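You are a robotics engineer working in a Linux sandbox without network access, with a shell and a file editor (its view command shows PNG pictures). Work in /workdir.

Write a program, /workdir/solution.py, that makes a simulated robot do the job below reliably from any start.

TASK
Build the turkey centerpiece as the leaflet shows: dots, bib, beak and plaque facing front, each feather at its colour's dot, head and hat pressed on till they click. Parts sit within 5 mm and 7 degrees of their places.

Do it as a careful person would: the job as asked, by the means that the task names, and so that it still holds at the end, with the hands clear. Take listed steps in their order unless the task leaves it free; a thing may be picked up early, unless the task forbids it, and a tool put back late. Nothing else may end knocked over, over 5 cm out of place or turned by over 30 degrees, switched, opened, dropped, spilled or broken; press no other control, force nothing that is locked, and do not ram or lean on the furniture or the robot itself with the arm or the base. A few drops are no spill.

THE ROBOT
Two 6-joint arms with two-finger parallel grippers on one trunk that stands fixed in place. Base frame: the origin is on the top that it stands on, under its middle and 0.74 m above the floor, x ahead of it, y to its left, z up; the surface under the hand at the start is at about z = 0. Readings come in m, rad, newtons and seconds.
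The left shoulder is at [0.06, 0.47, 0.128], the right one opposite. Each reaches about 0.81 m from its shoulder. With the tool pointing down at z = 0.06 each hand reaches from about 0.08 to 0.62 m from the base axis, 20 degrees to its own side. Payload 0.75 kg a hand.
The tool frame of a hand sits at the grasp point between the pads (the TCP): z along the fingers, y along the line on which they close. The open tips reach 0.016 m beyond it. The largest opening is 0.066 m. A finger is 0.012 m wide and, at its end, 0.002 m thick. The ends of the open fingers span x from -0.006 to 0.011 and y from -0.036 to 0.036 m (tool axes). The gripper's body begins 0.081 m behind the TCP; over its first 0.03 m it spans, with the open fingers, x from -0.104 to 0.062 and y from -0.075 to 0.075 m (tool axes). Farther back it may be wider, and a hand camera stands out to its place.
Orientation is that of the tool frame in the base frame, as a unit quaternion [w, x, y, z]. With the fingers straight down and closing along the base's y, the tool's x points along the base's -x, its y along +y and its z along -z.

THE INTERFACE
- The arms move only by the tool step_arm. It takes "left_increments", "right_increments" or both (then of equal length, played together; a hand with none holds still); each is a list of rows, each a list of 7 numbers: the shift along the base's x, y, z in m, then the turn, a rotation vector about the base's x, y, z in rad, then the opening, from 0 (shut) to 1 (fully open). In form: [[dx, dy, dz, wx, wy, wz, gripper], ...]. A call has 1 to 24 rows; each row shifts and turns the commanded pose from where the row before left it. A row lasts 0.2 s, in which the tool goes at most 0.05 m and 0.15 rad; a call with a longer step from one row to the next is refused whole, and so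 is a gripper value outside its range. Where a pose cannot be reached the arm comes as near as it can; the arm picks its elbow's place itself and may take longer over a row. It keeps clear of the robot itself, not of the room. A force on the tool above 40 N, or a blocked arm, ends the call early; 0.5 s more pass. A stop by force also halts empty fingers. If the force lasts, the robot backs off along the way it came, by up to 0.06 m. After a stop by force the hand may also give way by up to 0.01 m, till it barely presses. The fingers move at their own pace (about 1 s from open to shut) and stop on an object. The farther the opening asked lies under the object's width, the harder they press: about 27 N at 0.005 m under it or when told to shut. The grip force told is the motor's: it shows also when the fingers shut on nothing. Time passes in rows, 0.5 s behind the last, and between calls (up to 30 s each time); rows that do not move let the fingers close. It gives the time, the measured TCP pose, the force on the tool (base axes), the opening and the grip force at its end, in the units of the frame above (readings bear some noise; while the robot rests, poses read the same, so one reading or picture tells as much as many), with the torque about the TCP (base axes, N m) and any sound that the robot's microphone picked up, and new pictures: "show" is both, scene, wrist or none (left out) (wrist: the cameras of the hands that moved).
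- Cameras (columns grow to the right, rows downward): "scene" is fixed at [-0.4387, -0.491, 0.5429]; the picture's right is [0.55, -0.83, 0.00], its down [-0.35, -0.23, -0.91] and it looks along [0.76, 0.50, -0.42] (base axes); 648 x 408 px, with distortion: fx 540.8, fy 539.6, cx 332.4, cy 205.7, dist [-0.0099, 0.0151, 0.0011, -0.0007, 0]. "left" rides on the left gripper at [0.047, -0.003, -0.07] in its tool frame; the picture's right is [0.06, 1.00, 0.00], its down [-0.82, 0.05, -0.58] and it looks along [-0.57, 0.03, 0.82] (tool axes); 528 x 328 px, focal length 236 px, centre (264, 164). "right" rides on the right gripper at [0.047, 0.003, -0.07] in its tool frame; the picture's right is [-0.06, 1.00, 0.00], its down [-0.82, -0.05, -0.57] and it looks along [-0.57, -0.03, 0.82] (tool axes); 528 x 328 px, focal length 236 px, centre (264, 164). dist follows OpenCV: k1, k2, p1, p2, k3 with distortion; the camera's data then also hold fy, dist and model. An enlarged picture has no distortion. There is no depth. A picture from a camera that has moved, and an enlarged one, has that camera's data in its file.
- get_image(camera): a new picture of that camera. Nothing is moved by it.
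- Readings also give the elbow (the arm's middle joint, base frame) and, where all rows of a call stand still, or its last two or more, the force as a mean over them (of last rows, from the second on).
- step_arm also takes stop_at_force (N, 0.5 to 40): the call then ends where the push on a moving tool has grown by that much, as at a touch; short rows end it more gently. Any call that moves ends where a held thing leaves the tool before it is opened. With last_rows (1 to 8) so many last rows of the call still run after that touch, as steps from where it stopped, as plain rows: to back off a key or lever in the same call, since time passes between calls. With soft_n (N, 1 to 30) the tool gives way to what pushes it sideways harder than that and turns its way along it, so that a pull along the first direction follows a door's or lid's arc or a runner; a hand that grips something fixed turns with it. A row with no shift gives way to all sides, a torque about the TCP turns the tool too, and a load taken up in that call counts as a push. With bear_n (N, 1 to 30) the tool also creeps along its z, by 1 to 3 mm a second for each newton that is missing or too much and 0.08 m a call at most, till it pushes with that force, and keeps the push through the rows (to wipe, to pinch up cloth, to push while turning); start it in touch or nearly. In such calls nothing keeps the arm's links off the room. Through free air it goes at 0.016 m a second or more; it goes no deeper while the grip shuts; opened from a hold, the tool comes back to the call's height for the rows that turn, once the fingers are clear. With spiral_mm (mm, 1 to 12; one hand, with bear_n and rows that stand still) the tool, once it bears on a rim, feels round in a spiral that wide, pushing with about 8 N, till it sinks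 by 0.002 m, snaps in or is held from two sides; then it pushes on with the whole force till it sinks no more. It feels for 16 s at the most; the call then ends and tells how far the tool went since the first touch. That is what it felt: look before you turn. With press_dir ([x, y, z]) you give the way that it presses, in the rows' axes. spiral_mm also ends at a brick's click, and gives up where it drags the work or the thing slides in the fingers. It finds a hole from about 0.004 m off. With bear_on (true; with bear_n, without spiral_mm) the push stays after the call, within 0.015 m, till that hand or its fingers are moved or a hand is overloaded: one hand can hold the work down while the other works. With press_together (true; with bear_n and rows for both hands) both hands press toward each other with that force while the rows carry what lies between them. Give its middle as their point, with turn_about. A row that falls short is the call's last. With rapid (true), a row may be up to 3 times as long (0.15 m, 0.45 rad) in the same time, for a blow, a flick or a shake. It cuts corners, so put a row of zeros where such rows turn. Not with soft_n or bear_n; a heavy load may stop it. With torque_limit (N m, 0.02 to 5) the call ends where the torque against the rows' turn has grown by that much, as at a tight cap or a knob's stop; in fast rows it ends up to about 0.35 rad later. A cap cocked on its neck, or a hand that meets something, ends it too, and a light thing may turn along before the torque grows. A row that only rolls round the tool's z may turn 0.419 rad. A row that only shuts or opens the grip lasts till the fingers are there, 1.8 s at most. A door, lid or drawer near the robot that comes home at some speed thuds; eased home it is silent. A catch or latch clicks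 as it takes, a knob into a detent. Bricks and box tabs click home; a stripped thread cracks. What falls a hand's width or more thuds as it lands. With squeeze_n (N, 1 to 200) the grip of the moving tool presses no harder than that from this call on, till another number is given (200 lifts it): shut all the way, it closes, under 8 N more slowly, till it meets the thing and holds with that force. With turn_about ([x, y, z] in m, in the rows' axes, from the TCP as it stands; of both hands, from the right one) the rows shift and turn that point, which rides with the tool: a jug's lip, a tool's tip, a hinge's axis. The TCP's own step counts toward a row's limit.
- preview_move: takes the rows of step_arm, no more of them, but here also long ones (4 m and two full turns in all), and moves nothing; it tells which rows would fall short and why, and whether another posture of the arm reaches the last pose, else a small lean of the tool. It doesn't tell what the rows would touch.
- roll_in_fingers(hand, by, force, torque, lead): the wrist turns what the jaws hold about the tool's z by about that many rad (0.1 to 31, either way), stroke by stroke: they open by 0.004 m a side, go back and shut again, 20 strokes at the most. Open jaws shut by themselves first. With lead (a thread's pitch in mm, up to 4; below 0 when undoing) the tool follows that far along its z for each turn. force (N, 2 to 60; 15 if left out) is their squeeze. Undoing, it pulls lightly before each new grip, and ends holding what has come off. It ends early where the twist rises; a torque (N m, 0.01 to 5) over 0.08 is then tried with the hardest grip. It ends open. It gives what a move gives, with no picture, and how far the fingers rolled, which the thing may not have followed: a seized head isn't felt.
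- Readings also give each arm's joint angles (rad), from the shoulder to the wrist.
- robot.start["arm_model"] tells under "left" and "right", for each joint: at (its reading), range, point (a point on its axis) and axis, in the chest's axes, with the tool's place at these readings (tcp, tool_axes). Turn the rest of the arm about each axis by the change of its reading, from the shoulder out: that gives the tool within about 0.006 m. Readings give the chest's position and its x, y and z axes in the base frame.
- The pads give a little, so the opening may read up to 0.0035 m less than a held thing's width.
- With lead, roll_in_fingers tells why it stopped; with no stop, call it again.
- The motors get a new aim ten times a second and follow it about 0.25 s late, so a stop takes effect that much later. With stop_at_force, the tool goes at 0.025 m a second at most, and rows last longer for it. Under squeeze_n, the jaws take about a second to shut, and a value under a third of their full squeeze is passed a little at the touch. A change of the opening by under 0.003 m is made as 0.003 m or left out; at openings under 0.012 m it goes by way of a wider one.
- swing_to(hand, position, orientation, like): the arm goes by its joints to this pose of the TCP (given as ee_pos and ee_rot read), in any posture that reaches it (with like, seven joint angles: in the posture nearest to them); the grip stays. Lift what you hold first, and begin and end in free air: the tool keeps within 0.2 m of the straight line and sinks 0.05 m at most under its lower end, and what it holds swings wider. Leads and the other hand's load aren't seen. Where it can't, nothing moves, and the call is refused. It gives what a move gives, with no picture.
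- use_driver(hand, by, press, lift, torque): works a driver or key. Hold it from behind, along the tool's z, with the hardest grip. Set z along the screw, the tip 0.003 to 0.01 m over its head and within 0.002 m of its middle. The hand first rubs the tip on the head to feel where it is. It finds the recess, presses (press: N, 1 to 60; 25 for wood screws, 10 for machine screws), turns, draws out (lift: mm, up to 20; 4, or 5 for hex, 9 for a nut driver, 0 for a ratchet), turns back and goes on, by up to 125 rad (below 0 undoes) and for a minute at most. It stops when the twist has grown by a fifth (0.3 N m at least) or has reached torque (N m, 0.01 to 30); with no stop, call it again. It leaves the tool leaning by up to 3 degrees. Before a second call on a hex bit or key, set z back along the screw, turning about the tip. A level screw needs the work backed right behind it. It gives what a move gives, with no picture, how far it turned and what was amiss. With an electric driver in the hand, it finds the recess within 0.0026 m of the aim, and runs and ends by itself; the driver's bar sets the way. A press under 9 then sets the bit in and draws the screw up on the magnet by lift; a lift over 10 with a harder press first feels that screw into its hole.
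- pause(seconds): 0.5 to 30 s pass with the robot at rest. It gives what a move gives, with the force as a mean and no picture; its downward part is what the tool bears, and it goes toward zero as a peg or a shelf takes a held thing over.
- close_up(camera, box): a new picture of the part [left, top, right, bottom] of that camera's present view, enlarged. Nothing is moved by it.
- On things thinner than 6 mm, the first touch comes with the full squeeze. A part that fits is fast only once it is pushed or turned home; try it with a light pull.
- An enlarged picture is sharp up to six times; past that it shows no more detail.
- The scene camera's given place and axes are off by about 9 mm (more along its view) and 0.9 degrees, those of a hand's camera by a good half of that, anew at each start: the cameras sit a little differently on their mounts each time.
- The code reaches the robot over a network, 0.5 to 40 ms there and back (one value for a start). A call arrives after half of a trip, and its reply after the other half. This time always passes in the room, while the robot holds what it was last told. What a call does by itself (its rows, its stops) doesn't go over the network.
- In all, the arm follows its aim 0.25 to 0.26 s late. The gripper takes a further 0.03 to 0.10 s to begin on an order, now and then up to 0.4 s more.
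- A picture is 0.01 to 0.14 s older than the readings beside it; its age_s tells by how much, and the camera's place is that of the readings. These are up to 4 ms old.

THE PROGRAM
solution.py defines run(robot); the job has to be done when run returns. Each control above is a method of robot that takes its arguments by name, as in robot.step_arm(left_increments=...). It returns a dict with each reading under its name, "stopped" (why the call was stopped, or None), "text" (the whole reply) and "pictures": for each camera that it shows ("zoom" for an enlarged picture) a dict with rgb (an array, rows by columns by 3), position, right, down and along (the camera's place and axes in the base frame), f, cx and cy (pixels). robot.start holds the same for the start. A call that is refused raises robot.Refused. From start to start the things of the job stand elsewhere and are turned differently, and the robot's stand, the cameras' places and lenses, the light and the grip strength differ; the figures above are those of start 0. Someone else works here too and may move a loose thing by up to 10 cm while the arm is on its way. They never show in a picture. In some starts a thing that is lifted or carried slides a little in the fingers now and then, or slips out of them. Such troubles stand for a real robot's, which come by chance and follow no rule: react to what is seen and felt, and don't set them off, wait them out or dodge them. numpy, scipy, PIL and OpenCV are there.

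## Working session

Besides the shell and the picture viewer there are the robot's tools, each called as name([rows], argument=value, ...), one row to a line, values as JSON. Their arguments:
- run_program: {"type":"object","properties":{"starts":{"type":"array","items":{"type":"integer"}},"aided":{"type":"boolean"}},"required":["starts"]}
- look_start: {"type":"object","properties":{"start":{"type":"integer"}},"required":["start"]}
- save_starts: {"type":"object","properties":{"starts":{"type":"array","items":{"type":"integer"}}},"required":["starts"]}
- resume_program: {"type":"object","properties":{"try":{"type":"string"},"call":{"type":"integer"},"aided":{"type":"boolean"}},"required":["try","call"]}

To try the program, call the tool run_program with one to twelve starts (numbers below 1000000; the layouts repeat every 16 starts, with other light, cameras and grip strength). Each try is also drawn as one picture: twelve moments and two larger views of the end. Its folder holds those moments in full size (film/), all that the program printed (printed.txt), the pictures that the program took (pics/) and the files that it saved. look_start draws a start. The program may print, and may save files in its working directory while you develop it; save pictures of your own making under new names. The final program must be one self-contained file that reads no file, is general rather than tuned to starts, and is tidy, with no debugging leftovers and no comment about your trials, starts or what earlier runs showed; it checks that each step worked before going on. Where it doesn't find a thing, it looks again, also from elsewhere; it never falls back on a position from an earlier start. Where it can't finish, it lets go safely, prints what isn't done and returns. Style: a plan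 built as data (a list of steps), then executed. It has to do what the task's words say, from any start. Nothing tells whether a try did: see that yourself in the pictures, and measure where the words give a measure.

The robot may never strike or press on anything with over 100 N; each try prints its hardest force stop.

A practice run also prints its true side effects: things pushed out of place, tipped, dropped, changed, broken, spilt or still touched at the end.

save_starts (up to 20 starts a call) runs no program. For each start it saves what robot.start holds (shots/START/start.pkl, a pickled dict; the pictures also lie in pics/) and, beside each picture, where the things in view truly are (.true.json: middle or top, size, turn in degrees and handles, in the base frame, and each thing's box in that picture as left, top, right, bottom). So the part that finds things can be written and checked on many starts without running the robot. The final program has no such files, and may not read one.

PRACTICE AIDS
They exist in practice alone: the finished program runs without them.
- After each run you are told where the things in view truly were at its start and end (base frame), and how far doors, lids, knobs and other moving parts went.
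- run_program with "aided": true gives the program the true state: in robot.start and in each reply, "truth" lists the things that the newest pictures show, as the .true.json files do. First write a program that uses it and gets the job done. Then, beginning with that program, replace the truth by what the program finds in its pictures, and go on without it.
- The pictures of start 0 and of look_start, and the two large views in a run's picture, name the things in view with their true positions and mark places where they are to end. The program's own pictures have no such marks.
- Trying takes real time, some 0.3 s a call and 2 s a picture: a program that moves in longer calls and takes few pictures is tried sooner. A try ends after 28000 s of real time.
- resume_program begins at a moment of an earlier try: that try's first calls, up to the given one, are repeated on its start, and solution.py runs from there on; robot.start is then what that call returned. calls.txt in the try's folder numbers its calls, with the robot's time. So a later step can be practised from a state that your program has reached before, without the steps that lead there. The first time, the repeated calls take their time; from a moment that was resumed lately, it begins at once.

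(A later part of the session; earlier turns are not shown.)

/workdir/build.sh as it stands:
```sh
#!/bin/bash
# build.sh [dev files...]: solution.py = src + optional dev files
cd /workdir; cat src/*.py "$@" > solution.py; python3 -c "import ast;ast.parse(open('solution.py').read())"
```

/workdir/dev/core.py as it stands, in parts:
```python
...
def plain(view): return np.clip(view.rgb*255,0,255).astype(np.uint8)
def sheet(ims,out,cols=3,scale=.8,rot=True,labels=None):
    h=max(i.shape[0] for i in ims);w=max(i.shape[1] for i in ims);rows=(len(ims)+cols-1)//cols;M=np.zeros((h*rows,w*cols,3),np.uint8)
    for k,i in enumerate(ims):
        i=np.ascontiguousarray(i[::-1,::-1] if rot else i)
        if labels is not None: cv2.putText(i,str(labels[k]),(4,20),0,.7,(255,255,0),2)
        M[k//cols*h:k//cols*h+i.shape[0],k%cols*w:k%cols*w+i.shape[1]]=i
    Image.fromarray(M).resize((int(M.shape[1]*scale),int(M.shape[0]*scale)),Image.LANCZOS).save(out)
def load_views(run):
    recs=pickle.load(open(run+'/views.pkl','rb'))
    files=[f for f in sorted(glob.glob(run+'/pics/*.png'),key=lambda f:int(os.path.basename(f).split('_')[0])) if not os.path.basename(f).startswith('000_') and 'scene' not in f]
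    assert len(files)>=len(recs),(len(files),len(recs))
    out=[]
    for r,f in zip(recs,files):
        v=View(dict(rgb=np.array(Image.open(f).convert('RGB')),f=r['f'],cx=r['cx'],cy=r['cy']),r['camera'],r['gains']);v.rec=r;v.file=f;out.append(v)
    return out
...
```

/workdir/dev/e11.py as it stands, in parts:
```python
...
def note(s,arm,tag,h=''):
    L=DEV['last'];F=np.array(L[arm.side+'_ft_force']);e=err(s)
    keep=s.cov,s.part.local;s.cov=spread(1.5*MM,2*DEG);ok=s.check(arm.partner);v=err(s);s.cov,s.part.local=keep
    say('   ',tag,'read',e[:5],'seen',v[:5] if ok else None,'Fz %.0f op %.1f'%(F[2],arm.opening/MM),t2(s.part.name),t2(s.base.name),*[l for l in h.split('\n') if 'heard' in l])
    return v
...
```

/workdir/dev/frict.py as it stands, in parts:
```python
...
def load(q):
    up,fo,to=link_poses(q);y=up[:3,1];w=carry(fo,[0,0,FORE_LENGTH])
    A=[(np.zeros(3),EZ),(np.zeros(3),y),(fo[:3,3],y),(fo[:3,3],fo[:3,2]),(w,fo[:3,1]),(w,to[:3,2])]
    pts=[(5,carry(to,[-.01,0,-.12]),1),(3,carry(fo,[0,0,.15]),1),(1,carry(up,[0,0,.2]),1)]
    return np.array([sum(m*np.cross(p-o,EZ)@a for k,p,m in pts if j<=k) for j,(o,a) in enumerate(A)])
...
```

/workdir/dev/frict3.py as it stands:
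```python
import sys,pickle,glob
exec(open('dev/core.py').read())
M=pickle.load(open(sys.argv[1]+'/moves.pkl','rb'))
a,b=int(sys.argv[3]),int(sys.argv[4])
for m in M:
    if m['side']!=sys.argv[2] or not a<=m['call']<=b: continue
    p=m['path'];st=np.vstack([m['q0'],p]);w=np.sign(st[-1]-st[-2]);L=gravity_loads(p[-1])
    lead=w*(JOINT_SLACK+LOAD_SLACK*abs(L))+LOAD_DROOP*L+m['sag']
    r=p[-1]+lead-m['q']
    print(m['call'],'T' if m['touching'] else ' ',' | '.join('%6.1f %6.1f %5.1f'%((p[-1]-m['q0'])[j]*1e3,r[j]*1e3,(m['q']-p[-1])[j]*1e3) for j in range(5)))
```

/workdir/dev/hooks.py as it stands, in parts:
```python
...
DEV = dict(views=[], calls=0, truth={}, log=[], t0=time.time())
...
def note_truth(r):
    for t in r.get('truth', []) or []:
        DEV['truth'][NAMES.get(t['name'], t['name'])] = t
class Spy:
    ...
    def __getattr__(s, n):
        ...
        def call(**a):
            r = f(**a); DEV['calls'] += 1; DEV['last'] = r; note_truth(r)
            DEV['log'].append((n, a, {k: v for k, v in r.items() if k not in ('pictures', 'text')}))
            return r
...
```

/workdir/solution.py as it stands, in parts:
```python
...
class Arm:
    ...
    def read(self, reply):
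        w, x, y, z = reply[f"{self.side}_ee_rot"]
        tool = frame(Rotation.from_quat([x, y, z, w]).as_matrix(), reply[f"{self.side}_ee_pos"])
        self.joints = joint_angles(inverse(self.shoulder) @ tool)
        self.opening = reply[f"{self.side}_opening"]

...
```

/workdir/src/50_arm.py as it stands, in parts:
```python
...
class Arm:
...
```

```bash
cd /workdir; python3 - <<'E'
p='dev/hooks.py';s=open(p).read()
s=s.replace("DEV['last'] = r; note_truth(r)","DEV['last'] = r; note_truth(r)\n            if 'left_ft_force' in r: DEV['felt'] = r")
open(p,'w').write(s)
p='dev/e11.py';s=open(p).read()
s=s.replace("L=DEV['last']","L=DEV['felt']")
open(p,'w').write(s)
E
sed -i 's/gravity_loads(\([^)]*\))/vertical_levers(\1)[1]/' dev/frict3.py; ./build.sh dev/hooks.py dev/prep.py dev/e11.py;python3 dev/fake.py 0 2>&1 | tail -5; tail -4 /tmp/fake/dev.txt | cut -c1-200; wc -l solution.py
```

```text
[247]     F20 read [ -5.4   2.8 -28.1   1.8   3.3] seen [ -5.4   2.8 -28.1   1.8   3.3] Fz 1 op 26.0 hat [455, -403, 14] t0 head [321, -241, 21] t0
[249]     F24 read [ -6.6   3.4 -33.7   2.2   4. ] seen [ -6.6   3.4 -33.7   2.2   4. ] Fz 1 op 26.0 hat [455, -403, 14] t0 head [321, -241, 21] t0
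[255]   END [-0. -0. -0.  0.  0.  0.] hat [455, -403, 14] t0 head [321, -241, 21] t0
[255] cpu 11 s, wall 11 s
1518 solution.py
```

run_program(starts=[0,5,8,14,7], aided=true)

```text
start 0: the program ran to its end; ended at 566 s after 295 calls; force stops 0; side effects: none; picture: runs/019_start0/film.png
truly, at the start (base frame, m): turkey plinth middle [0.206, 0.073, 0.016], turned 35.0 degrees; tail fan middle [0.428, -0.274, 0.041], turned -85.0 degrees; purple feather middle [0.451, 0.388, 0.066], turned -106.0 degrees; red feather middle [0.356, 0.384, 0.066], turned -106.0 degrees; orange feather middle [0.391, 0.503, 0.066], turned -106.0 degrees; yellow feather middle [0.434, 0.329, 0.066], turned -106.0 degrees; green feather middle [0.339, 0.324, 0.066], turned -106.0 degrees; teal feather middle [0.469, 0.448, 0.066], turned -106.0 degrees; pink feather middle [0.373, 0.443, 0.066], turned -106.0 degrees; turkey body middle [0.488, -0.025, 0.045], turned -89.0 degrees; thanks plaque middle [0.203, -0.305, 0.018], turned 108.0 degrees; turkey head middle [0.321, -0.241, 0.021], turned -143.0 degrees; pilgrim hat middle [0.455, -0.403, 0.014], turned 169.0 degrees; feather holder middle [0.408, 0.401, 0.013], turned -106.0 degrees; turkey leaflet middle [0.682, 0.276, 0.133], turned -99.0 degrees
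truly, at the end (base frame, m): turkey plinth middle [0.299, 0.051, 0.016], turned 31.0 degrees; tail fan middle [0.428, -0.274, 0.041], turned -85.0 degrees; purple feather middle [0.451, 0.388, 0.066], turned -106.0 degrees; red feather middle [0.356, 0.384, 0.066], turned -106.0 degrees; orange feather middle [0.391, 0.503, 0.066], turned -106.0 degrees; yellow feather middle [0.434, 0.329, 0.066], turned -106.0 degrees; green feather middle [0.339, 0.324, 0.066], turned -106.0 degrees; teal feather middle [0.469, 0.448, 0.066], turned -106.0 degrees; pink feather middle [0.373, 0.443, 0.066], turned -106.0 degrees; turkey body middle [0.3, 0.05, 0.066], turned 31.0 degrees; thanks plaque middle [0.203, -0.305, 0.018], turned 108.0 degrees; turkey head middle [0.302, 0.045, 0.126], turned 19.0 degrees; pilgrim hat middle [0.3, 0.05, 0.154], turned -62.0 degrees; feather holder middle [0.408, 0.401, 0.013], turned -106.0 degrees

start 5: the program ran to its end; ended at 566 s after 272 calls; force stops 0; side effects: tk hat is still touched; picture: runs/019_start5/film.png
truly, at the start (base frame, m): turkey plinth middle [0.275, 0.09, 0.016], turned 163.0 degrees; tail fan middle [0.472, -0.252, 0.041], turned -112.0 degrees; purple feather middle [0.374, 0.336, 0.066], turned -99.0 degrees; red feather middle [0.281, 0.32, 0.066], turned -99.0 degrees; orange feather middle [0.3, 0.442, 0.066], turned -99.0 degrees; yellow feather middle [0.365, 0.275, 0.066], turned -99.0 degrees; green feather middle [0.271, 0.258, 0.066], turned -99.0 degrees; teal feather middle [0.384, 0.397, 0.066], turned -99.0 degrees; pink feather middle [0.291, 0.381, 0.066], turned -99.0 degrees; turkey body middle [0.101, -0.091, 0.045], turned 137.0 degrees; thanks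 plaque middle [0.279, -0.153, 0.018], turned -86.0 degrees; turkey head middle [0.336, -0.214, 0.021], turned -87.0 degrees; pilgrim hat middle [0.435, -0.417, 0.014], turned 27.0 degrees; feather holder middle [0.33, 0.343, 0.013], turned -99.0 degrees; turkey leaflet middle [0.664, 0.428, 0.133], turned -93.0 degrees
truly, at the end (base frame, m): turkey plinth middle [0.314, 0.051, 0.016], turned 35.0 degrees; tail fan middle [0.472, -0.252, 0.041], turned -112.0 degrees; purple feather middle [0.374, 0.336, 0.066], turned -99.0 degrees; red feather middle [0.281, 0.32, 0.066], turned -99.0 degrees; orange feather middle [0.3, 0.442, 0.066], turned -99.0 degrees; yellow feather middle [0.365, 0.275, 0.066], turned -99.0 degrees; green feather middle [0.271, 0.258, 0.066], turned -99.0 degrees; teal feather middle [0.384, 0.397, 0.066], turned -99.0 degrees; pink feather middle [0.291, 0.381, 0.066], turned -99.0 degrees; turkey body middle [0.315, 0.049, 0.067], turned 34.0 degrees; thanks plaque middle [0.279, -0.153, 0.018], turned -86.0 degrees; turkey head middle [0.318, 0.046, 0.126], turned 36.0 degrees; pilgrim hat middle [0.315, 0.05, 0.156], turned 161.0 degrees; feather holder middle [0.33, 0.343, 0.013], turned -99.0 degrees
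SETBACK the fingers did not close on the hat

start 8: the program ran to its end; ended at 507 s after 267 calls; force stops 0; side effects: none; picture: runs/019_start8/film.png
truly, at the start (base frame, m): turkey plinth middle [0.262, 0.149, 0.016], turned 2.0 degrees; tail fan middle [0.365, -0.26, 0.041], turned -80.0 degrees; purple feather middle [0.396, 0.469, 0.066], turned -61.0 degrees; red feather middle [0.332, 0.398, 0.066], turned -61.0 degrees; orange feather middle [0.272, 0.507, 0.066], turned -61.0 degrees; yellow feather middle [0.425, 0.414, 0.066], turned -61.0 degrees; green feather middle [0.362, 0.344, 0.066], turned -61.0 degrees; teal feather middle [0.366, 0.523, 0.066], turned -61.0 degrees; pink feather middle [0.302, 0.452, 0.066], turned -61.0 degrees; turkey body middle [0.49, -0.011, 0.045], turned -4.0 degrees; thanks plaque middle [0.178, -0.153, 0.018], turned -54.0 degrees; turkey head middle [0.267, -0.194, 0.021], turned -114.0 degrees; pilgrim hat middle [0.165, -0.368, 0.014], turned -115.0 degrees; feather holder middle [0.356, 0.447, 0.013], turned -61.0 degrees; turkey leaflet middle [0.626, 0.44, 0.133], turned -78.0 degrees
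truly, at the end (base frame, m): turkey plinth middle [0.307, 0.05, 0.016], turned 30.0 degrees; tail fan middle [0.365, -0.26, 0.041], turned -80.0 degrees; purple feather middle [0.396, 0.469, 0.066], turned -61.0 degrees; red feather middle [0.332, 0.398, 0.066], turned -61.0 degrees; orange feather middle [0.272, 0.507, 0.066], turned -61.0 degrees; yellow feather middle [0.425, 0.414, 0.066], turned -61.0 degrees; green feather middle [0.362, 0.344, 0.066], turned -61.0 degrees; teal feather middle [0.366, 0.523, 0.066], turned -61.0 degrees; pink feather middle [0.302, 0.452, 0.066], turned -61.0 degrees; turkey body middle [0.308, 0.048, 0.066], turned 30.0 degrees; thanks plaque middle [0.178, -0.153, 0.018], turned -54.0 degrees; turkey head middle [0.309, 0.044, 0.126], turned 17.0 degrees; pilgrim hat middle [0.308, 0.048, 0.154], turned 74.0 degrees

start 14: the program ran to its end; ended at 526 s after 274 calls; force stops 0; side effects: none; picture: runs/019_start14/film.png
truly, at the start (base frame, m): turkey plinth middle [0.242, 0.034, 0.016], turned 35.0 degrees; tail fan middle [0.469, -0.286, 0.041], turned -80.0 degrees; purple feather middle [0.423, 0.352, 0.066], turned -82.0 degrees; red feather middle [0.338, 0.309, 0.066], turned -82.0 degrees; orange feather middle [0.321, 0.432, 0.066], turned -82.0 degrees; yellow feather middle [0.432, 0.291, 0.066], turned -82.0 degrees; green feather middle [0.347, 0.248, 0.066], turned -82.0 degrees; teal feather middle [0.414, 0.414, 0.066], turned -82.0 degrees; pink feather middle [0.33, 0.37, 0.066], turned -82.0 degrees; turkey body middle [0.465, 0.097, 0.045], turned 55.0 degrees; thanks plaque middle [0.253, -0.287, 0.018], turned -117.0 degrees; turkey head middle [0.347, -0.186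, 0.021], turned -80.0 degrees; pilgrim hat middle [0.407, -0.357, 0.014], turned -84.0 degrees; feather holder middle [0.379, 0.346, 0.013], turned -82.0 degrees; turkey leaflet middle [0.682, 0.333, 0.133], turned -84.0 degrees
truly, at the end (base frame, m): turkey plinth middle [0.298, 0.045, 0.016], turned 30.0 degrees; tail fan middle [0.469, -0.286, 0.041], turned -80.0 degrees; purple feather middle [0.423, 0.352, 0.066], turned -82.0 degrees; red feather middle [0.338, 0.309, 0.066], turned -82.0 degrees; orange feather middle [0.321, 0.432, 0.066], turned -82.0 degrees; yellow feather middle [0.432, 0.291, 0.066], turned -82.0 degrees; green feather middle [0.347, 0.248, 0.066], turned -82.0 degrees; teal feather middle [0.414, 0.414, 0.066], turned -82.0 degrees; pink feather middle [0.33, 0.37, 0.066], turned -82.0 degrees; turkey body middle [0.299, 0.043, 0.066], turned 30.0 degrees; thanks plaque middle [0.253, -0.287, 0.018], turned -117.0 degrees; turkey head middle [0.301, 0.039, 0.126], turned 28.0 degrees; pilgrim hat middle [0.299, 0.043, 0.154], turned -88.0 degrees; feather holder middle [0.379, 0.346, 0.013], turned -82.0 degrees

start 7: the program ran to its end; ended at 557 s after 286 calls; force stops 0; side effects: none; picture: runs/019_start7/film.png
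truly, at the start (base frame, m): turkey plinth middle [0.359, 0.048, 0.016], turned 80.0 degrees; tail fan middle [0.485, -0.281, 0.041], turned -57.0 degrees; purple feather middle [0.326, 0.332, 0.066], turned -87.0 degrees; red feather middle [0.238, 0.296, 0.066], turned -87.0 degrees; orange feather middle [0.231, 0.419, 0.066], turned -87.0 degrees; yellow feather middle [0.329, 0.27, 0.066], turned -87.0 degrees; green feather middle [0.241, 0.234, 0.066], turned -87.0 degrees; teal feather middle [0.322, 0.394, 0.066], turned -87.0 degrees; pink feather middle [0.234, 0.357, 0.066], turned -87.0 degrees; thanks plaque middle [0.097, -0.174, 0.018], turned -94.0 degrees; turkey head middle [0.395, -0.252, 0.021], turned -8.0 degrees; pilgrim hat middle [0.313, -0.361, 0.014], turned -98.0 degrees; feather holder middle [0.281, 0.329, 0.013], turned -87.0 degrees; turkey leaflet middle [0.62, 0.316, 0.133], turned -88.0 degrees; yellow tempera bottle middle [0.685, -0.45, 0.071], turned 0.0 degrees; brown tempera bottle middle [0.705, -0.54, 0.071], turned 0.0 degrees
truly, at the end (base frame, m): turkey plinth middle [0.315, 0.05, 0.016], turned 34.0 degrees; purple feather middle [0.326, 0.332, 0.066], turned -87.0 degrees; red feather middle [0.238, 0.296, 0.066], turned -87.0 degrees; orange feather middle [0.231, 0.419, 0.066], turned -87.0 degrees; yellow feather middle [0.329, 0.27, 0.066], turned -87.0 degrees; green feather middle [0.241, 0.234, 0.066], turned -87.0 degrees; teal feather middle [0.322, 0.394, 0.066], turned -87.0 degrees; pink feather middle [0.234, 0.357, 0.066], turned -87.0 degrees; turkey body middle [0.316, 0.049, 0.066], turned 34.0 degrees; thanks plaque middle [0.097, -0.174, 0.018], turned -94.0 degrees; turkey head middle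 [0.318, 0.045, 0.126], turned 27.0 degrees; pilgrim hat middle [0.316, 0.049, 0.154], turned 163.0 degrees; feather holder middle [0.281, 0.329, 0.013], turned -87.0 degrees; turkey leaflet middle [0.62, 0.316, 0.133], turned -88.0 degrees
```

```bash
cd /workdir; for s in 0 8 5; do echo START $s; sed -n '/== head/,$p' runs/019_start$s/dev.txt | sed 's/  */ /g; s/, / /g' | cut -c1-160; done
```

```text
START 0
[121] == head right lean 20
[147] near2 read [ 0. -0.1 9.6 -0.3 0.1] seen [-1.1 -0.8 9.8 -5.3 1.9] Fz -3 op 36.4 head [302 46 135] t6 body [300 50 66] t0
[149] F1 read [ 2.6 -0. 8.6 0.5 -0.6] seen [ 0.5 -1.6 8.5 -4.2 0.5] Fz 2 op 36.4 head [304 47 134] t6 body [301 51 67] t1
[151] F3 read [ 1.4 0. 8.4 0.6 -0.4] seen [ 0. -1.2 8.7 -4. 1.3] Fz 8 op 36.4 head [303 46 134] t5 body [300 50 67] t0
[164] near1 read [-0.2 0.2 9.3 0.1 0.1] seen [ 0.3 0.8 8.8 -0.5 0.1] Fz -4 op 36.4 head [302 46 135] t0 body [300 50 66] t0
[166] F1 read [-0.2 0.6 5.6 0.2 0.1] seen [-0. 0.6 5.2 -1.7 0.4] Fz 0 op 36.4 head [301 46 131] t2 body [300 50 67] t0
[168] F3 read [-0.2 -0.7 5.7 -0.2 0. ] seen [-0.1 0.2 4.9 -2.8 0.3] Fz 1 op 36.4 head [302 45 131] t3 body [300 49 67] t1
[170] F6 read [-0.1 0.8 5.4 0.1 -0.1] seen [-0. 0.6 5.3 -2. 0. ] Fz 4 op 36.4 head [301 46 131] t2 body [300 50 67] t0
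[176] FREE [ 0.2 0.5 5.1 -1.7 -0.3 0.1] head [301 46 131] t2 body [300 50 66] t0
[176] press left lean 0
[191] held read [ 0.5 -0.5 5.4 -2. 0. ] seen [ 0.6 -0.8 5.7 -1.9 0.1] Fz -0 op 3.7 head [301 47 132] t2 body [300 50 67] t1
[193] F4 read [ 0.3 -0.6 3.9 -2.4 -0.1] seen [ 0.6 -0.7 4.5 -3.1 -0.1] Fz 5 op 3.7 head [301 47 130] t3 body [300 50 67] t0
[195] F8 read [ 0.4 -1. 3.4 -2.3 -0. ] seen [ 0.6 -0.7 4. -3.1 -0. ] Fz 6 op 3.7 head [302 46 130] t3 body [300 50 66] t0
[197] F12 read [ 1.2 -1.6 2.1 -2.1 -0.2] seen [ 0.7 -0.8 3.5 -2. 0.6] Fz 14 op 3.7 head [302 46 129] t2 body [300 50 66] t0
[199] F16 read [ 1.2 -1.4 2.1 -2.4 -0.3] seen [ 0.8 -0.9 3.4 -2.6 0.5] Fz 17 op 3.7 head [302 46 129] t2 body [300 50 66] t0
[201] F20 read [ 1. -1.4 -0.2 -2.1 -0.2] seen [ 0.7 -0.8 1.1 -2.2 0.1] Fz 19 op 3.7 head [302 46 127] t2 body [300 50 67] t0 heard: snap
[203] F24 read [ 0.9 0.8 -0. -2. -0.1] seen [ 0.4 -0.1 0.7 -1.6 0. ] Fz 20 op 3.7 head [301 48 127] t2 body [300 51 67] t1
[205] F28 read [ 0.8 -0.6 -0.2 -2.1 -0.2] seen [ 0.6 -0.3 0.8 -1.6 -0.1] Fz 28 op 3.7 head [301 47 127] t1 body [300 50 67] t1
[207] F32 read [ 0.9 -1.3 -0.2 -2.2 -0.3] seen [ 0.8 -0.8 1. -1.2 -0. ] Fz 33 op 3.7 head [301 46 127] t1 body [300 50 67] t0
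[213] END [ 0.4 -0.5 0.6 -1.1 0.1 -10.2] head [302 45 127] t1 body [300 49 66] t0
[213] == hat right lean 20
[246] near3 read [-0.3 0.7 7.6 -0.3 -0.1] seen [-0.5 0.7 7.4 -0.1 -0.6] Fz -3 op 24.5 hat [301 50 161] t0 head [302 45 127] t1
[248] F1 read [-0.2 1.2 1.8 0. 0. ] seen [-0.3 0.7 1.8 -0. -0.4] Fz 5 op 24.5 hat [301 51 156] t0 head [302 46 127] t1
[250] F3 read [ 0.6 -0.2 1.9 -0.2 -0. ] seen [ 0.1 0.2 1.7 -0.1 -0.4] Fz 1 op 24.5 hat [300 49 156] t0 head [302 45 127] t0
[252] F6 read [ 0.7 -0.4 1.7 -0.2 -0. ] seen [ 0.4 -0.3 1.5 -0.2 -0.5] Fz 8 op 24.5 hat [300 49 155] t0 head [302 45 126] t0
[258] FREE [ 0.2 0.3 1.7 0.2 -0.6 0.3] hat [301 50 156] t0 head [302 45 126] t0
[258] press left lean 0
[273] held read [0.5 0.1 2.6 0.4 0.7] seen [0.4 0.1 2.6 0.8 1. ] Fz -0 op 24.8 hat [301 50 156] t0 head [302 45 126] t0
[275] F4 read [0.5 0.1 0.7 0.3 0.6] seen [ 0.4 -0.2 0.5 0.5 0.9] Fz -1 op 24.8 hat [300 50 154] t0 head [302 45 126] t0 heard: snap
[277] F8 read [0.9 0.1 0.6 0.4 0.7] seen [ 0.5 -0.3 0.5 0.5 0.9] Fz 6 op 24.8 hat [301 49 154] t0 head [302 45 126] t0
[279] F12 read [1. 0.2 0.7 0.5 0.6] seen [ 0.5 -0.3 0.6 0.6 0.7] Fz 10 op 24.8 hat [301 49 154] t0 head [302 45 126] t0
[281] F16 read [0.7 0.3 0.6 0.5 0.7] seen [ 0.3 -0.2 0.4 0.6 0.9] Fz 16 op 24.8 hat [301 49 154] t0 head [302 45 126] t0
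[283] F20 read [0.6 0.3 0.4 0.3 0.6] seen [ 0.2 -0.1 0.3 0.5 0.8] Fz 16 op 24.8 hat [300 50 154] t0 head [302 45 126] t0
[285] F24 read [0.9 0.2 0.3 0.4 1.1] seen [ 0.4 -0.2 0.5 0.6 1.2] Fz 25 op 24.8 hat [301 49 154] t0 head [302 45 126] t1
[287] F28 read [0.5 0.4 0.4 0.4 0.5] seen [ 0.1 -0.1 0.3 0.7 0.8] Fz 22 op 24.8 hat [300 50 154] t0 head [302 45 126] t0
[289] F32 read [0.5 0.5 0.4 0.3 0.6] seen [ 0.2 -0.1 0.3 0.5 0.7] Fz 33 op 24.8 hat [300 49 154] t0 head [302 45 126] t0
[295] END [-0.2 0.2 0.1 0.6 1. -0.5] hat [300 50 154] t0 head [302 45 126] t0
[295] cpu 25 s wall 460 s
START 8
[117] == head right lean 20
[140] near0 read [-0.4 -0.2 8.9 0. 0. ] seen [-0.1 -0.1 9.1 -0.3 1.3] Fz -1 op 35.7 head [309 43 134] t0 body [308 48 66] t0
[142] F1 read [ 1.9 0.8 6.5 0.2 -0.5] seen [ 1.7 1.1 6.9 0.2 -0.3] Fz 5 op 35.7 head [311 45 132] t0 body [309 48 67] t1
[144] F3 read [ 0.1 0.1 5.9 0.2 -0. ] seen [ 0.9 0.7 6. -0.1 0.5] Fz 4 op 35.7 head [310 43 131] t0 body [308 48 66] t0
[146] F6 read [ 0.1 -0.1 4.9 -0. -0.1] seen [ 1. 0.7 4.9 -0.4 0.5] Fz 6 op 35.7 head [310 43 130] t0 body [308 48 67] t0
[152] FREE [ 0.8 0.4 4.9 -0.7 0.6 -0.6] head [310 43 130] t0 body [308 48 66] t0
[152] press left lean 0
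[168] held read [-0.1 -0.7 4.3 -0.3 -0.1] seen [-0.2 -1.1 4.5 -0.3 -0. ] Fz 0 op 3.8 head [310 44 130] t0 body [308 48 67] t0
[170] F4 read [-0.6 0.2 4.1 -0.7 -0.1] seen [-0.2 -0.7 4.2 -1.3 -0.2] Fz 4 op 3.8 head [309 45 130] t1 body [308 49 67] t0
[172] F8 read [-0.7 -0.7 3.1 -0.6 -0.2] seen [-0.2 -1.1 3.5 -0.5 -0.4] Fz 12 op 3.8 head [310 44 129] t0 body [308 48 66] t0
[174] F12 read [-0.5 -0.4 -1. 0. -0.2] seen [ 0. -0.8 0.4 -0.1 -0. ] Fz 14 op 3.8 head [310 44 126] t0 body [308 48 66] t0 heard: snap
[176] F16 read [-0.4 -0.5 -1. -0.2 -0.2] seen [ 0.3 -0.9 0.4 -0. 0.5] Fz 16 op 3.8 head [310 44 126] t0 body [308 48 66] t0
[178] F20 read [-0.5 -0.5 -1.1 -0.1 -0. ] seen [ 0.2 -0.8 0.3 0.1 0.4] Fz 17 op 3.8 head [310 44 126] t0 body [308 48 66] t0
[180] F24 read [-0.5 -0.6 -1.1 -0.1 -0. ] seen [ 0.1 -0.7 0.3 0.1 0.2] Fz 25 op 3.8 head [310 44 126] t0 body [308 48 66] t0
[182] F28 read [-0.4 -0.6 -1.1 -0.2 -0.1] seen [ 0.1 -0.8 0.4 -0. 0.2] Fz 24 op 3.8 head [310 44 126] t0 body [308 48 66] t0
[184] F32 read [-0.5 -0.4 -1.2 -0. 0. ] seen [ 0.1 -0.6 0.4 0.1 0.2] Fz 32 op 3.8 head [310 44 126] t0 body [308 48 66] t0
[190] END [-0.1 -0.7 0.4 -0.2 -0.2 -1.2] head [310 44 126] t0 body [308 48 66] t0
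[190] == hat right lean 20
[216] near2 read [-0.5 0.1 9.4 -0.1 0.1] seen [-0.7 0.4 8.8 0.4 0. ] Fz -1 op 24.5 hat [308 48 163] t1 head [310 44 126] t0
[218] F1 read [-1.2 0.7 2.5 0.2 0.3] seen [-0.6 0.7 1.6 0.5 0.2] Fz -1 op 24.5 hat [307 47 156] t0 head [309 43 127] t1
[220] F3 read [-0.3 0.8 2.7 0.2 0. ] seen [-0.2 0.8 2. 0.6 0. ] Fz -1 op 24.5 hat [307 48 156] t0 head [309 43 126] t0
[222] F6 read [-1.4 0.6 1.9 0.1 0.4] seen [-0.6 0.7 1.1 0.5 0.2] Fz 0 op 24.5 hat [308 47 156] t0 head [309 43 126] t1
[228] FREE [0. 0.4 1.3 0.7 0.2 0.2] hat [308 48 156] t0 head [310 44 126] t0
[228] press left lean 0
[245] held read [ 0.1 -0.1 -0. -1.6 0. ] seen [ 0.1 -0.2 -0.2 -2.5 0.2] Fz -0 op 24.5 hat [303 48 156] t2 head [305 44 128] t2
[247] F4 read [ 0.1 -0.1 -0.2 -1.6 0. ] seen [ 0.1 -0.2 -0.2 -2.4 0.2] Fz 3 op 24.5 hat [303 48 155] t2 head [305 43 127] t2
[249] F8 read [ 0.5 -0.3 -0.2 -1.6 -0.1] seen [ 0.1 -0.2 -0.2 -2.4 0.1] Fz 4 op 24.5 hat [303 48 155] t2 head [305 44 127] t2
[251] F12 read [ 0.8 -1.7 -0.6 -1.7 0. ] seen [ 0.2 -0.9 -0.7 -2.6 0.3] Fz 11 op 24.5 hat [304 49 155] t2 head [307 44 127] t2
[253] F16 read [ 0.7 -2.2 -0.8 -1.7 0.2] seen [ 0.2 -1.2 -1. -2.6 0.3] Fz 13 op 24.5 hat [305 49 155] t2 head [307 44 127] t2
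[255] F20 read [ 0.7 -4.3 -1.3 -1.9 0.3] seen [ 0.3 -2.2 -1.5 -2.3 0.5] Fz 20 op 24.5 hat [307 49 154] t1 head [309 44 126] t1
[257] F24 read [ 0.9 -4.2 -1.3 -1.7 0.2] seen [ 0.3 -2.2 -1.5 -2.1 0.4] Fz 24 op 24.5 hat [306 49 154] t1 head [308 44 126] t1
[259] F28 read [ 1.7 -3.9 -1.5 -1.9 0.4] seen [ 0.4 -2.1 -1.4 -2.1 0.7] Fz 26 op 24.5 hat [306 50 154] t1 head [308 45 127] t1
[261] F32 read [ 1.5 -4.3 -1.7 -1.9 0.3] seen [ 0.3 -2.4 -1.5 -1.7 0.6] Fz 29 op 24.5 hat [307 49 154] t1 head [308 45 126] t1
[267] END [ 0.1 -0.3 0.2 -0.8 0. -0.7] hat [308 48 154] t0 head [309 44 126] t0
[267] cpu 21 s wall 419 s
START 5
[137] == head right lean 20
[168] near3 read [ 0.7 0.2 10. 0.1 -0.2] seen [-0.3 1. 10. 0.4 0.7] Fz -0 op 35.5 head [318 45 135] t0 body [315 49 66] t0
[170] F1 read [ 0.5 0.4 5.9 0.1 -0.2] seen [-0.8 1.8 5.8 0.5 0.4] Fz 2 op 35.5 head [318 45 131] t0 body [315 49 67] t0
[172] F3 read [ 0.3 0.3 5.8 0.1 -0.3] seen [-0.9 1.7 5.8 0.2 0.4] Fz 4 op 35.5 head [318 45 131] t0 body [315 49 66] t0
[174] F6 read [-0.1 -0.7 5.4 -0.3 -0.1] seen [-0.6 1.1 4.8 -0.3 0.9] Fz 3 op 35.5 head [318 44 131] t0 body [315 48 67] t1
[180] FREE [-0.1 0.7 4.5 -2. 1.2 0.4] head [317 46 131] t2 body [315 49 66] t0
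[180] press left lean 0
[198] held read [-0.4 -1.1 5. -2.4 0.6] seen [-0.3 -1.2 4.8 -2.5 0.7] Fz -0 op 3.3 head [318 46 131] t2 body [315 49 66] t0
[200] F4 read [-0.3 -3.7 4.6 -3. 0.6] seen [-0.5 -2. 4.9 0.6 0.9] Fz 7 op 3.3 head [319 45 130] t1 body [315 49 66] t0
[202] F8 read [-0.5 -3. 0.6 -2.8 0.7] seen [-0.3 -1.7 1.2 -0.3 1. ] Fz 8 op 3.3 head [318 45 126] t1 body [315 49 66] t0 heard: snap
[204] F12 read [-1.1 -2.5 -1.1 -2.5 0.6] seen [-0.1 -1.4 0.6 -0.2 0.6] Fz 13 op 3.3 head [318 45 126] t0 body [315 49 66] t0
[206] F16 read [-0.9 -0.7 -1.1 -2.4 0.6] seen [-0. -0.6 0.3 -0.5 0.6] Fz 13 op 3.3 head [317 46 127] t1 body [315 50 67] t1
[208] F20 read [-0.9 -2.2 -1.3 -2.5 0.6] seen [-0.1 -1.2 0.6 -0.2 0.4] Fz 21 op 3.3 head [318 45 126] t0 body [315 49 66] t0
[210] F24 read [-0.8 -2. -1.3 -2.5 0.6] seen [-0. -1.2 0.5 -0.2 0.5] Fz 23 op 3.3 head [318 45 126] t0 body [315 49 67] t0
[212] F28 read [-0.8 -2.2 -1.4 -2.6 0.6] seen [ 0. -1.3 0.5 -0.1 0.4] Fz 28 op 3.3 head [318 45 126] t0 body [315 49 66] t0
[214] F32 read [-0.7 -2.4 -1.4 -2.7 0.4] seen [-0.1 -1.3 0.6 -0. 0.4] Fz 32 op 3.3 head [318 45 126] t0 body [315 49 66] t0
[220] END [ 0.2 -0.9 0.4 0. 0.1 1.9] head [318 45 126] t0 body [315 49 66] t0
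[220] == hat right lean 20
[247] near0 read [-0.6 -0.2 8.8 0.1 -0. ] seen [-1.1 -0.3 8.6 -0.3 0. ] Fz 1 op 24.4 hat [316 49 163] t0 head [318 45 126] t0
[249] F1 read [ 1.4 -1.2 3.5 -0.2 -0. ] seen [-0.2 -0.8 3.2 -0.9 -0.6] Fz 2 op 24.4 hat [315 51 158] t0 head [318 47 127] t1
[251] F3 read [0.8 0.7 1.4 0.3 0.1] seen [ 0.2 0.1 1.3 -0.1 -0.4] Fz -1 op 24.4 hat [314 49 156] t0 head [318 45 126] t0
[253] F6 read [ 1.3 1.7 2. 0.6 -0.1] seen [ 0.7 0.7 2. 0.2 -0.2] Fz 2 op 24.4 hat [314 49 156] t0 head [317 45 127] t1
[259] FREE [-0.2 0.1 1.4 -0.6 -0.2 -0.2] hat [315 49 156] t0 head [318 45 126] t0
[259] press left lean 0
[272] SETBACK the fingers did not close on the hat
[272] cpu 22 s wall 455 s
```

```bash
cd /workdir; cat > dev/yaws.py <<'E'
import sys,pickle
for run in sys.argv[2:]:
    L,_=pickle.load(open(f'runs/{run}/log.pkl','rb'));last=None;out=[]
    for i,(n,a,r) in enumerate(L):
        for t in r.get('truth') or []:
            if sys.argv[1] in t['name'] and t['yaw']!=last: last=t['yaw'];out.append('%d:%d(z%d)'%(i+1,last,1000*t['centre'][2]))
    print(run,*out)
E
python3 dev/yaws.py head runs/019_start{0,8,7,14,5} 2>/dev/null || python3 dev/yaws.py head 019_start{0,8,7,14,5}; for s in 7 14; do echo START $s; sed -n '/== head/,$p' runs/019_start$s/dev.txt | grep -E "==|snap|FREE|END|near|press" | sed 's/  */ /g; s/, / /g' | cut -c1-160; done; grep -n -i "snap\|heard" runs/019_start{8,5}/calls.txt | head; cat dev/show.py
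```

```text
019_start0 1:-143(z21) 134:56(z341) 135:23(z163) 143:22(z138) 148:21(z134) 153:22(z145) 161:21(z139) 194:20(z130) 282:19(z126)
019_start8 1:-114(z21) 128:-160(z232) 129:18(z160) 130:17(z160) 173:16(z126) 175:17(z126)
019_start7 1:-8(z21) 141:7(z234) 142:34(z158) 143:35(z143) 149:34(z140) 259:27(z127)
019_start14 1:-80(z21) 129:172(z158) 130:77(z313) 131:29(z159) 171:28(z131)
019_start5 1:-87(z21) 153:171(z320) 154:39(z163) 155:34(z158) 163:35(z137) 199:36(z130)
START 7
[128] == head right lean 20
[152] near1 read [ 0.4 0.4 8.5 0. -0.1] seen [ 0.2 0.9 8.3 -0.8 -0.7] Fz 3 op 35.6 head [319 45 134] t0 body [317 49 67] t0
[164] FREE [-0. 0.5 4.4 -0.1 -0.2 -0.2] head [319 45 130] t0 body [316 49 66] t0
[164] press left lean 0
[186] F12 read [-0.7 -1.1 -0.8 0.1 -0.1] seen [-0.3 -1.1 0.6 0.4 0.4] Fz 10 op 3.6 head [319 45 126] t0 body [316 48 66] t0 heard: snap
[202] END [-0.2 -0.8 0.4 0.3 -0. 0.2] head [319 45 126] t0 body [316 49 66] t0
[202] == hat right lean 20
[235] near4 read [-0.1 -0.6 8.9 -0.1 0.1] seen [ 0.2 -0.7 6.9 2.2 -3.2] Fz 1 op 24.1 hat [317 50 160] t5 head [319 45 126] t0
[239] F3 read [-0.3 -0.7 3. 0.1 -0. ] seen [ 0. -0.1 0.7 1.1 -1.3] Fz 5 op 24.1 hat [317 50 155] t2 head [319 46 127] t1 heard: snap
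[247] FREE [-0.2 -0.1 0.4 -0.4 0.2 0.7] hat [316 49 154] t0 head [319 45 126] t0
[247] press left lean 0
[286] END [-0.5 0.3 1. -0.9 -0. -0.3] hat [316 49 154] t0 head [318 45 126] t0
START 14
[116] == head right lean 20
[145] near2 read [-0.4 -0.8 8.4 -0.2 0.3] seen [0.6 0.4 8.5 2.4 0.1] Fz 1 op 36.6 head [301 38 134] t4 body [299 43 66] t0
[157] FREE [ 0.7 0.4 5.8 2.3 -0.9 -0.5] head [301 38 131] t3 body [299 44 66] t0
[157] press left lean 0
[184] F16 read [ 1.3 -1.2 -0.9 2.4 -2.1] seen [-0.2 -0.7 0.8 3.4 -0.5] Fz 18 op 3.7 head [301 38 127] t3 body [299 43 66] t0 heard: snap
[198] END [-0.1 -0.5 0.4 0.9 -0.7 -2. ] head [301 39 126] t1 body [299 43 66] t0
[198] == hat right lean 20
[224] near1 read [-0.8 -0. 10.3 0.2 0.2] seen [-0.7 -0.3 9.8 -0.2 -0. ] Fz -2 op 24.0 hat [299 44 164] t1 head [301 39 126] t1
[236] FREE [ 0.5 -0.2 1.1 -0.7 -0.3 1.5] hat [299 43 156] t1 head [301 39 126] t1
[236] press left lean 0
[254] F4 read [ 0.5 -0.7 0.5 0.6 -0.1] seen [ 0.3 -0.9 0.7 1. 0.2] Fz 6 op 25.3 hat [299 42 155] t1 head [301 39 126] t1 heard: snap
[274] END [-0.1 0. 0.4 0.9 0.1 0.9] hat [299 43 154] t0 head [301 39 126] t0
# show.py RUN calls [scale]: pictures with the prior (red) and fitted (green) edges
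exec(open('/workdir/dev/core.py').read())
S=all_shapes();ims=[];lab=[]
for run,calls in zip(sys.argv[1::2],sys.argv[2::2]):
  V={v.rec['call']:v for v in load_views(run if '/' in run else 'runs/'+run)}
  for c in calls.split(','):
    raw=c.endswith('r');v=V[int(c.rstrip('r'))];im=plain(v);im=np.clip(im*(140/max(np.percentile(im,80),60)),0,255).astype(np.uint8)
    for n,p,cov,fp,fc,sup,cnt in ([] if raw else v.rec['fits'][-3:]):
        oth=arm_parts(v.rec)+[(S[m],P) for m,P in v.rec['things'].items() if m!=n]
        im=draw(v,[(S[n],fp)],oth,im)
    ims.append(im);lab.append('%s %s '%(c,v.rec['side'][0])+' '.join('%.2f'%f[5] for f in v.rec['fits'][-3:]))
sheet(ims,'/workdir/pics/a.png',cols=3,scale=1,labels=lab)
```

```bash
cd /workdir; python3 - <<'E'
import pickle
for r in pickle.load(open('runs/019_start8/views.pkl','rb')):
    if 117<r['call']<195: print(r['call'],r['side'][0],[(f[0],round(f[5],2)) for f in r['fits']],end='; ')
E
python3 dev/show.py 019_start8 121,123,133,136,137,190
```

```text
122 r [('head', 0.84)]; 124 r [('head', 0.85)]; 133 l [('body', 0.7), ('head', 0.98)]; 136 l [('body', 0.8), ('head', 0.87)]; 137 r [('body', 1.0), ('head', 0.68)]; 140 l [('body', 0.77), ('head', 0.87)]; 142 l [('body', 0.78), ('head', 0.87)]; 144 l [('body', 0.75), ('head', 0.84)]; 146 l [('body', 0.76), ('head', 0.87)]; 151 l [('plinth', 0.8)]; 152 l [('body', 0.8), ('head', 0.87)]; 158 l [('head', 0.81)]; 160 l [('head', 0.86)]; 167 r [('body', 0.71), ('head', 0.58)]; 168 r [('body', 0.74), ('head', 0.95)]; 170 r [('body', 0.76), ('head', 0.95)]; 172 r [('body', 0.71), ('head', 0.94)]; 174 r [('body', 0.73), ('head', 0.93)]; 176 r [('body', 0.73), ('head', 0.94)]; 178 r [('body', 0.75), ('head', 0.94)]; 180 r [('body', 0.76), ('head', 0.94)]; 182 r [('body', 0.73), ('head',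 0.94)]; 184 r [('body', 0.71), ('head', 0.95)]; 189 r [('plinth', 0.94)]; 190 r [('body', 0.7), ('head', 0.61)]; Traceback (most recent call last):
  File "/workdir/dev/show.py", line 7, in <module>
    raw=c.endswith('r');v=V[int(c.rstrip('r'))];im=plain(v);im=np.clip(im*(140/max(np.percentile(im,80),60)),0,255).astype(np.uint8)
                          ~^^^^^^^^^^^^^^^^^^^^
KeyError: 121
```

```bash
cd /workdir; python3 dev/show.py 019_start8 124,133,136,137,160,190 && python3 -c "
from PIL import Image;i=Image.open('pics/a.png');print(i.size)"
```

```text
(1584, 656)
```

View /workdir/pics/a.png

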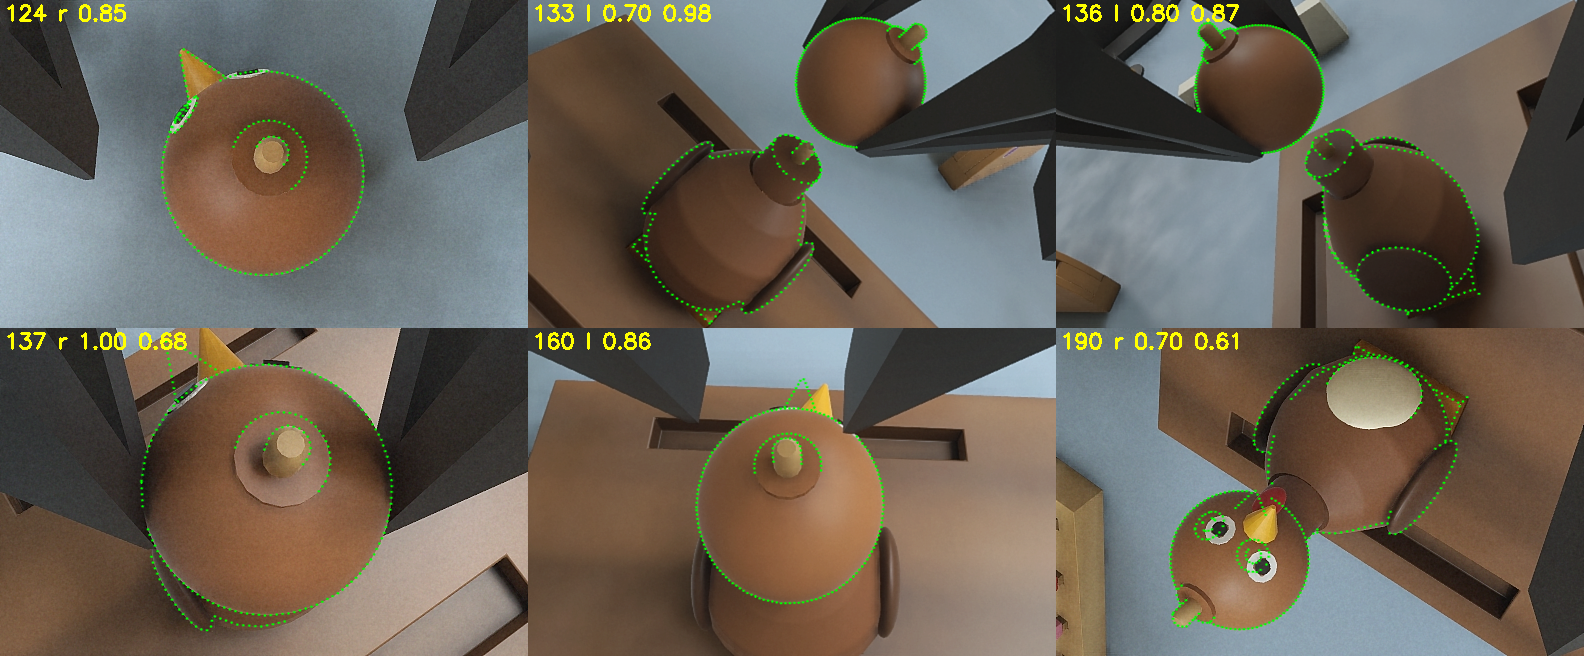

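```bash
cd /workdir
python3 - <<'E'
import json,glob,collections
N=collections.defaultdict(list)
for n in range(16):
    T={t['name']:t for f in glob.glob(f'shots/{n}/pics/*.true.json') for t in json.load(open(f))['things']}
    for k,t in T.items(): N[k].append((n,*t['centre'][:2],t.get('size')))
for k,v in N.items():
    import numpy as np
    a=np.array([x[1:3] for x in v]);print(k,len(v),a.min(0),a.max(0),v[0][3])
E
cat dev/offline.py dev/c3.py dev/label.py; ls runs/010_start0 runs/010_start0/pics | head -30
```

```text
turkey plinth 16 [ 0.196 -0.168] [0.387 0.149] [0.21, 0.164, 0.032]
tail fan 16 [ 0.359 -0.391] [ 0.559 -0.148] [0.132, 0.019, 0.082]
purple feather 16 [0.271 0.201] [0.479 0.469] [0.032, 0.008, 0.119]
red feather 16 [0.202 0.178] [0.393 0.398] [0.032, 0.008, 0.119]
orange feather 16 [0.149 0.279] [0.391 0.507] [0.032, 0.008, 0.119]
yellow feather 16 [0.296 0.146] [0.486 0.414] [0.032, 0.008, 0.119]
green feather 16 [0.214 0.119] [0.4   0.344] [0.032, 0.008, 0.119]
teal feather 15 [0.272 0.255] [0.472 0.523] [0.032, 0.008, 0.119]
pink feather 16 [0.176 0.229] [0.386 0.452] [0.032, 0.008, 0.119]
turkey body 15 [ 0.062 -0.478] [0.524 0.097] [0.056, 0.05, 0.091]
thanks plaque 16 [ 0.084 -0.366] [ 0.298 -0.115] [0.12, 0.012, 0.036]
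turkey head 15 [ 0.207 -0.402] [ 0.416 -0.114] [0.038, 0.048, 0.043]
pilgrim hat 16 [ 0.165 -0.526] [ 0.455 -0.264] [0.042, 0.042, 0.027]
feather holder 15 [0.23 0.21] [0.434 0.447] [0.236, 0.13, 0.026]
turkey leaflet 15 [0.537 0.199] [0.682 0.509] [0.42, 0.193, 0.265]
yellow tempera bottle 4 [ 0.685 -0.5  ] [ 0.735 -0.35 ] [0.054, 0.054, 0.142]
brown tempera bottle 2 [ 0.705 -0.59 ] [ 0.705 -0.54 ] [0.054, 0.054, 0.142]
red tempera bottle 2 [ 0.705 -0.41 ] [ 0.705 -0.36 ] [0.054, 0.054, 0.142]
exec(open('/workdir/dev/core.py').read())
class R0:
    def __init__(s,n): s.start=pickle.load(open(f'/workdir/shots/{n}/start.pkl','rb'))
def layout(n):
    room=Room(R0(n));T={}
    for f in glob.glob(f'/workdir/shots/{n}/pics/*.true.json'):
        for t in json.load(open(f))['things']: T[NAMES.get(t['name'],t['name'])]=t
    for k,t in T.items():
        if k in room.things:
            P=shift(*t['centre'][:2],t['foot_top_z'][0])@turn(EZ,t['yaw']*DEG)
            room.things[k].put(P@shift(y=5*MM) if k=='head' else P)
    room.floor=TALLEST_PART
    return room
JOBS=[('fan','plinth',shift(0,56*MM,18*MM),14*MM,1)]+[(c+' feather','fan',fan_spoke(c)@shift(z=46*MM),20*MM,2) for c in 'yellow green orange red purple teal pink'.split()]+[('body','plinth',shift(0,-2*MM,20*MM),12*MM,1),('head','body',shift(z=84*MM),7*MM,1),('hat','head',shift(z=35.7*MM),7*MM,24),('plaque','plinth',shift(0,-60*MM,20*MM),12*MM,1)]
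exec(open('dev/offline.py').read())
def variants(goal,sym): return [goal@turn(EZ,k*2*np.pi/sym) for k in range(sym)]
def sim(room,P,verbose=False):
    T=room.things;keep={n:(t.base,t.local) for n,t in T.items()};out=[]
    try:
        T['plinth'].put(P)
        for n,b,seat,d,sym in JOBS:
            goal=T[b].pose@seat
            o=best_of(room,T[n],ways_to_carry(room,T[n],T[n].pose,variants(goal,sym),d)) if T[n].known else None
            if o is None:
                if 'feather' in n: return None
                o2=best_of(room,T[n],[(a,g,[goal@shift(z=d+.03)@g.pose,*way_in(goal@g.pose)]) for a in room.arms for g in GRIPS[T[n].kind]])
                if o2 is None: return None
                out.append(n[:4]+(':RE' if T[n].known else ':??'))
            else: out.append('%s:%s%d'%(n[:4],o[0].side[0],np.degrees(np.arccos(-o[1].pose[2,2]))+.1))
            T[n].put(goal,T[b])
        return out
    finally:
        for n,t in T.items(): t.base,t.local=keep[n]
for n in range(16):
    room=layout(n);T=room.things;t0=time.time()
    if not T['holder'].known: T['holder'].put(T['purple feather'].pose@shift(0,-.045,-.006))
    ob=Obstacles(room.standing([T['plinth']]));sk=T['plinth'].shape.skin;sk=sk[sk[:,2]>.02]
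    C=[(np.hypot(x-.31,y-.05)+abs(da)*.002,shift(x,y)@turn(EZ,np.arctan2(y-.47,x-.06)+(90+da)*DEG)) for x in np.arange(.22,.4,.01) for y in np.arange(-.1,.12,.01) for da in (-10,-5,0,5)]
    k=0
    for c,P in sorted(C,key=lambda e:e[0]):
        if ob.gap(carry(P,sk))<.018: continue
        k+=1;r=sim(room,P)
        if r or k>30: break
    print(n,k,P[:2,3],int(heading(P)/DEG-90),r and ' '.join(r),'%.1f'%(time.time()-t0),flush=True)
# fits every thing in every run-010 view (from truth) and stores the poses
exec(open('dev/core.py').read())
S=all_shapes()
def tpose(t,n):
    P=shift(*t['centre'][:2],t['foot_top_z'][0])@turn(EZ,t['yaw']*DEG)
    return P@shift(y=5*MM) if n=='head' else P
out={}
for run in sorted(glob.glob('runs/010_start*')):
    V=load_views(run);last=pickle.load(open(run+'/log.pkl','rb'))[1]
    G=V[-1].rec['things']['plinth']@inverse(tpose(last['plinth'],'plinth'))
    for v in V:
        if v.rec['why'] not in('survey','close'): continue
        T={NAMES.get(t['name'],t['name']):t for t in v.rec['truth']}
        P={n:G@tpose(t,n) for n,t in T.items() if n in S and (t['tilt']<12)}
        res={}
        for n in P:
            if n=='leaflet': continue
            others=arm_parts(v.rec)+[(S[m],P[m]) for m in P if m!=n]
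            cov=spread(1.5*MM,np.array([4,4,2])*DEG if 'feather' in n else np.array([.3,.3,1])*DEG)
            f=fit(v,S[n],P[n],cov,others);res[n]=(f.pose,f.support,f.count)
        out[v.file]=(P,res)
        if v.rec['why']=='close': print(os.path.basename(v.file),' '.join('%s %.2f'%(n[:6],r[1]) for n,r in res.items() if r[2]>60))
pickle.dump(out,open('dev/labels.pkl','wb'))
runs/010_start0:
cal.pkl
calls.txt
dev.txt
film
film.png
log.pkl
pics
printed.txt
solution.py
views.pkl

runs/010_start0/pics:
000_left.json
000_left.png
000_right.json
000_right.png
000_scene.json
000_scene.png
005_left.json
005_left.png
007_zoom.json
007_zoom.png
009_zoom.json
009_zoom.png
014_right.json
014_right.png
016_zoom.json
016_zoom.png
019_zoom.json
```

```bash
cd /workdir; cat > dev/f1.py <<'E'
exec(open('dev/core.py').read())
V=load_views('runs/010_start3');S=[v for v in V if v.rec['why']=='survey'];print(len(S),[(v.rec['call'],v.rec['side'][0],v.camera[:3,3].round(2).tolist()) for v in S])
ims=[plain(v) for v in S[:5]]+[cv2.resize(np.array(Image.open('shots/3/pics/000_scene.png').convert('RGB')),(528,328))[::-1,::-1]]
sheet(ims,'pics/a.png',cols=3,scale=1)
E
python3 dev/f1.py; grep -n "survey" -B1 -A6 runs/010_start3/solution.py | tail -40
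```

```text
6 [(67, 'l', [0.27, 0.04, 0.41]), (69, 'l', [0.42, 0.25, 0.41]), (72, 'l', [0.17, 0.45, 0.38]), (76, 'r', [0.28, -0.05, 0.41]), (78, 'r', [0.42, -0.25, 0.41]), (81, 'r', [0.17, -0.45, 0.38])]
1040-    pickle.dump([(a.side,a.given_mount,*rest) for a,*rest in S],open('cal.pkl','wb'))
1041:    DEV['why']='survey'
1042-    for arm in room.arms:
1043-        side=np.sign(arm.shoulder[1,3])
1044-        for x,y in [(.35,.05),(.35,.25),(.35,.45)]:
1045-            P=room.viewpoints(arm,np.array([x,y*side,0]),(.42,),(65,80))
1046-            cost=lambda q: travel(q,arm.joints)*.2+abs((arm.tool_at(q)@arm.mount)[0,0])
1047-            room.go(arm,min(room.clear_postures(arm,P,room.other(arm).parts()),key=cost));room.look(arm)
```

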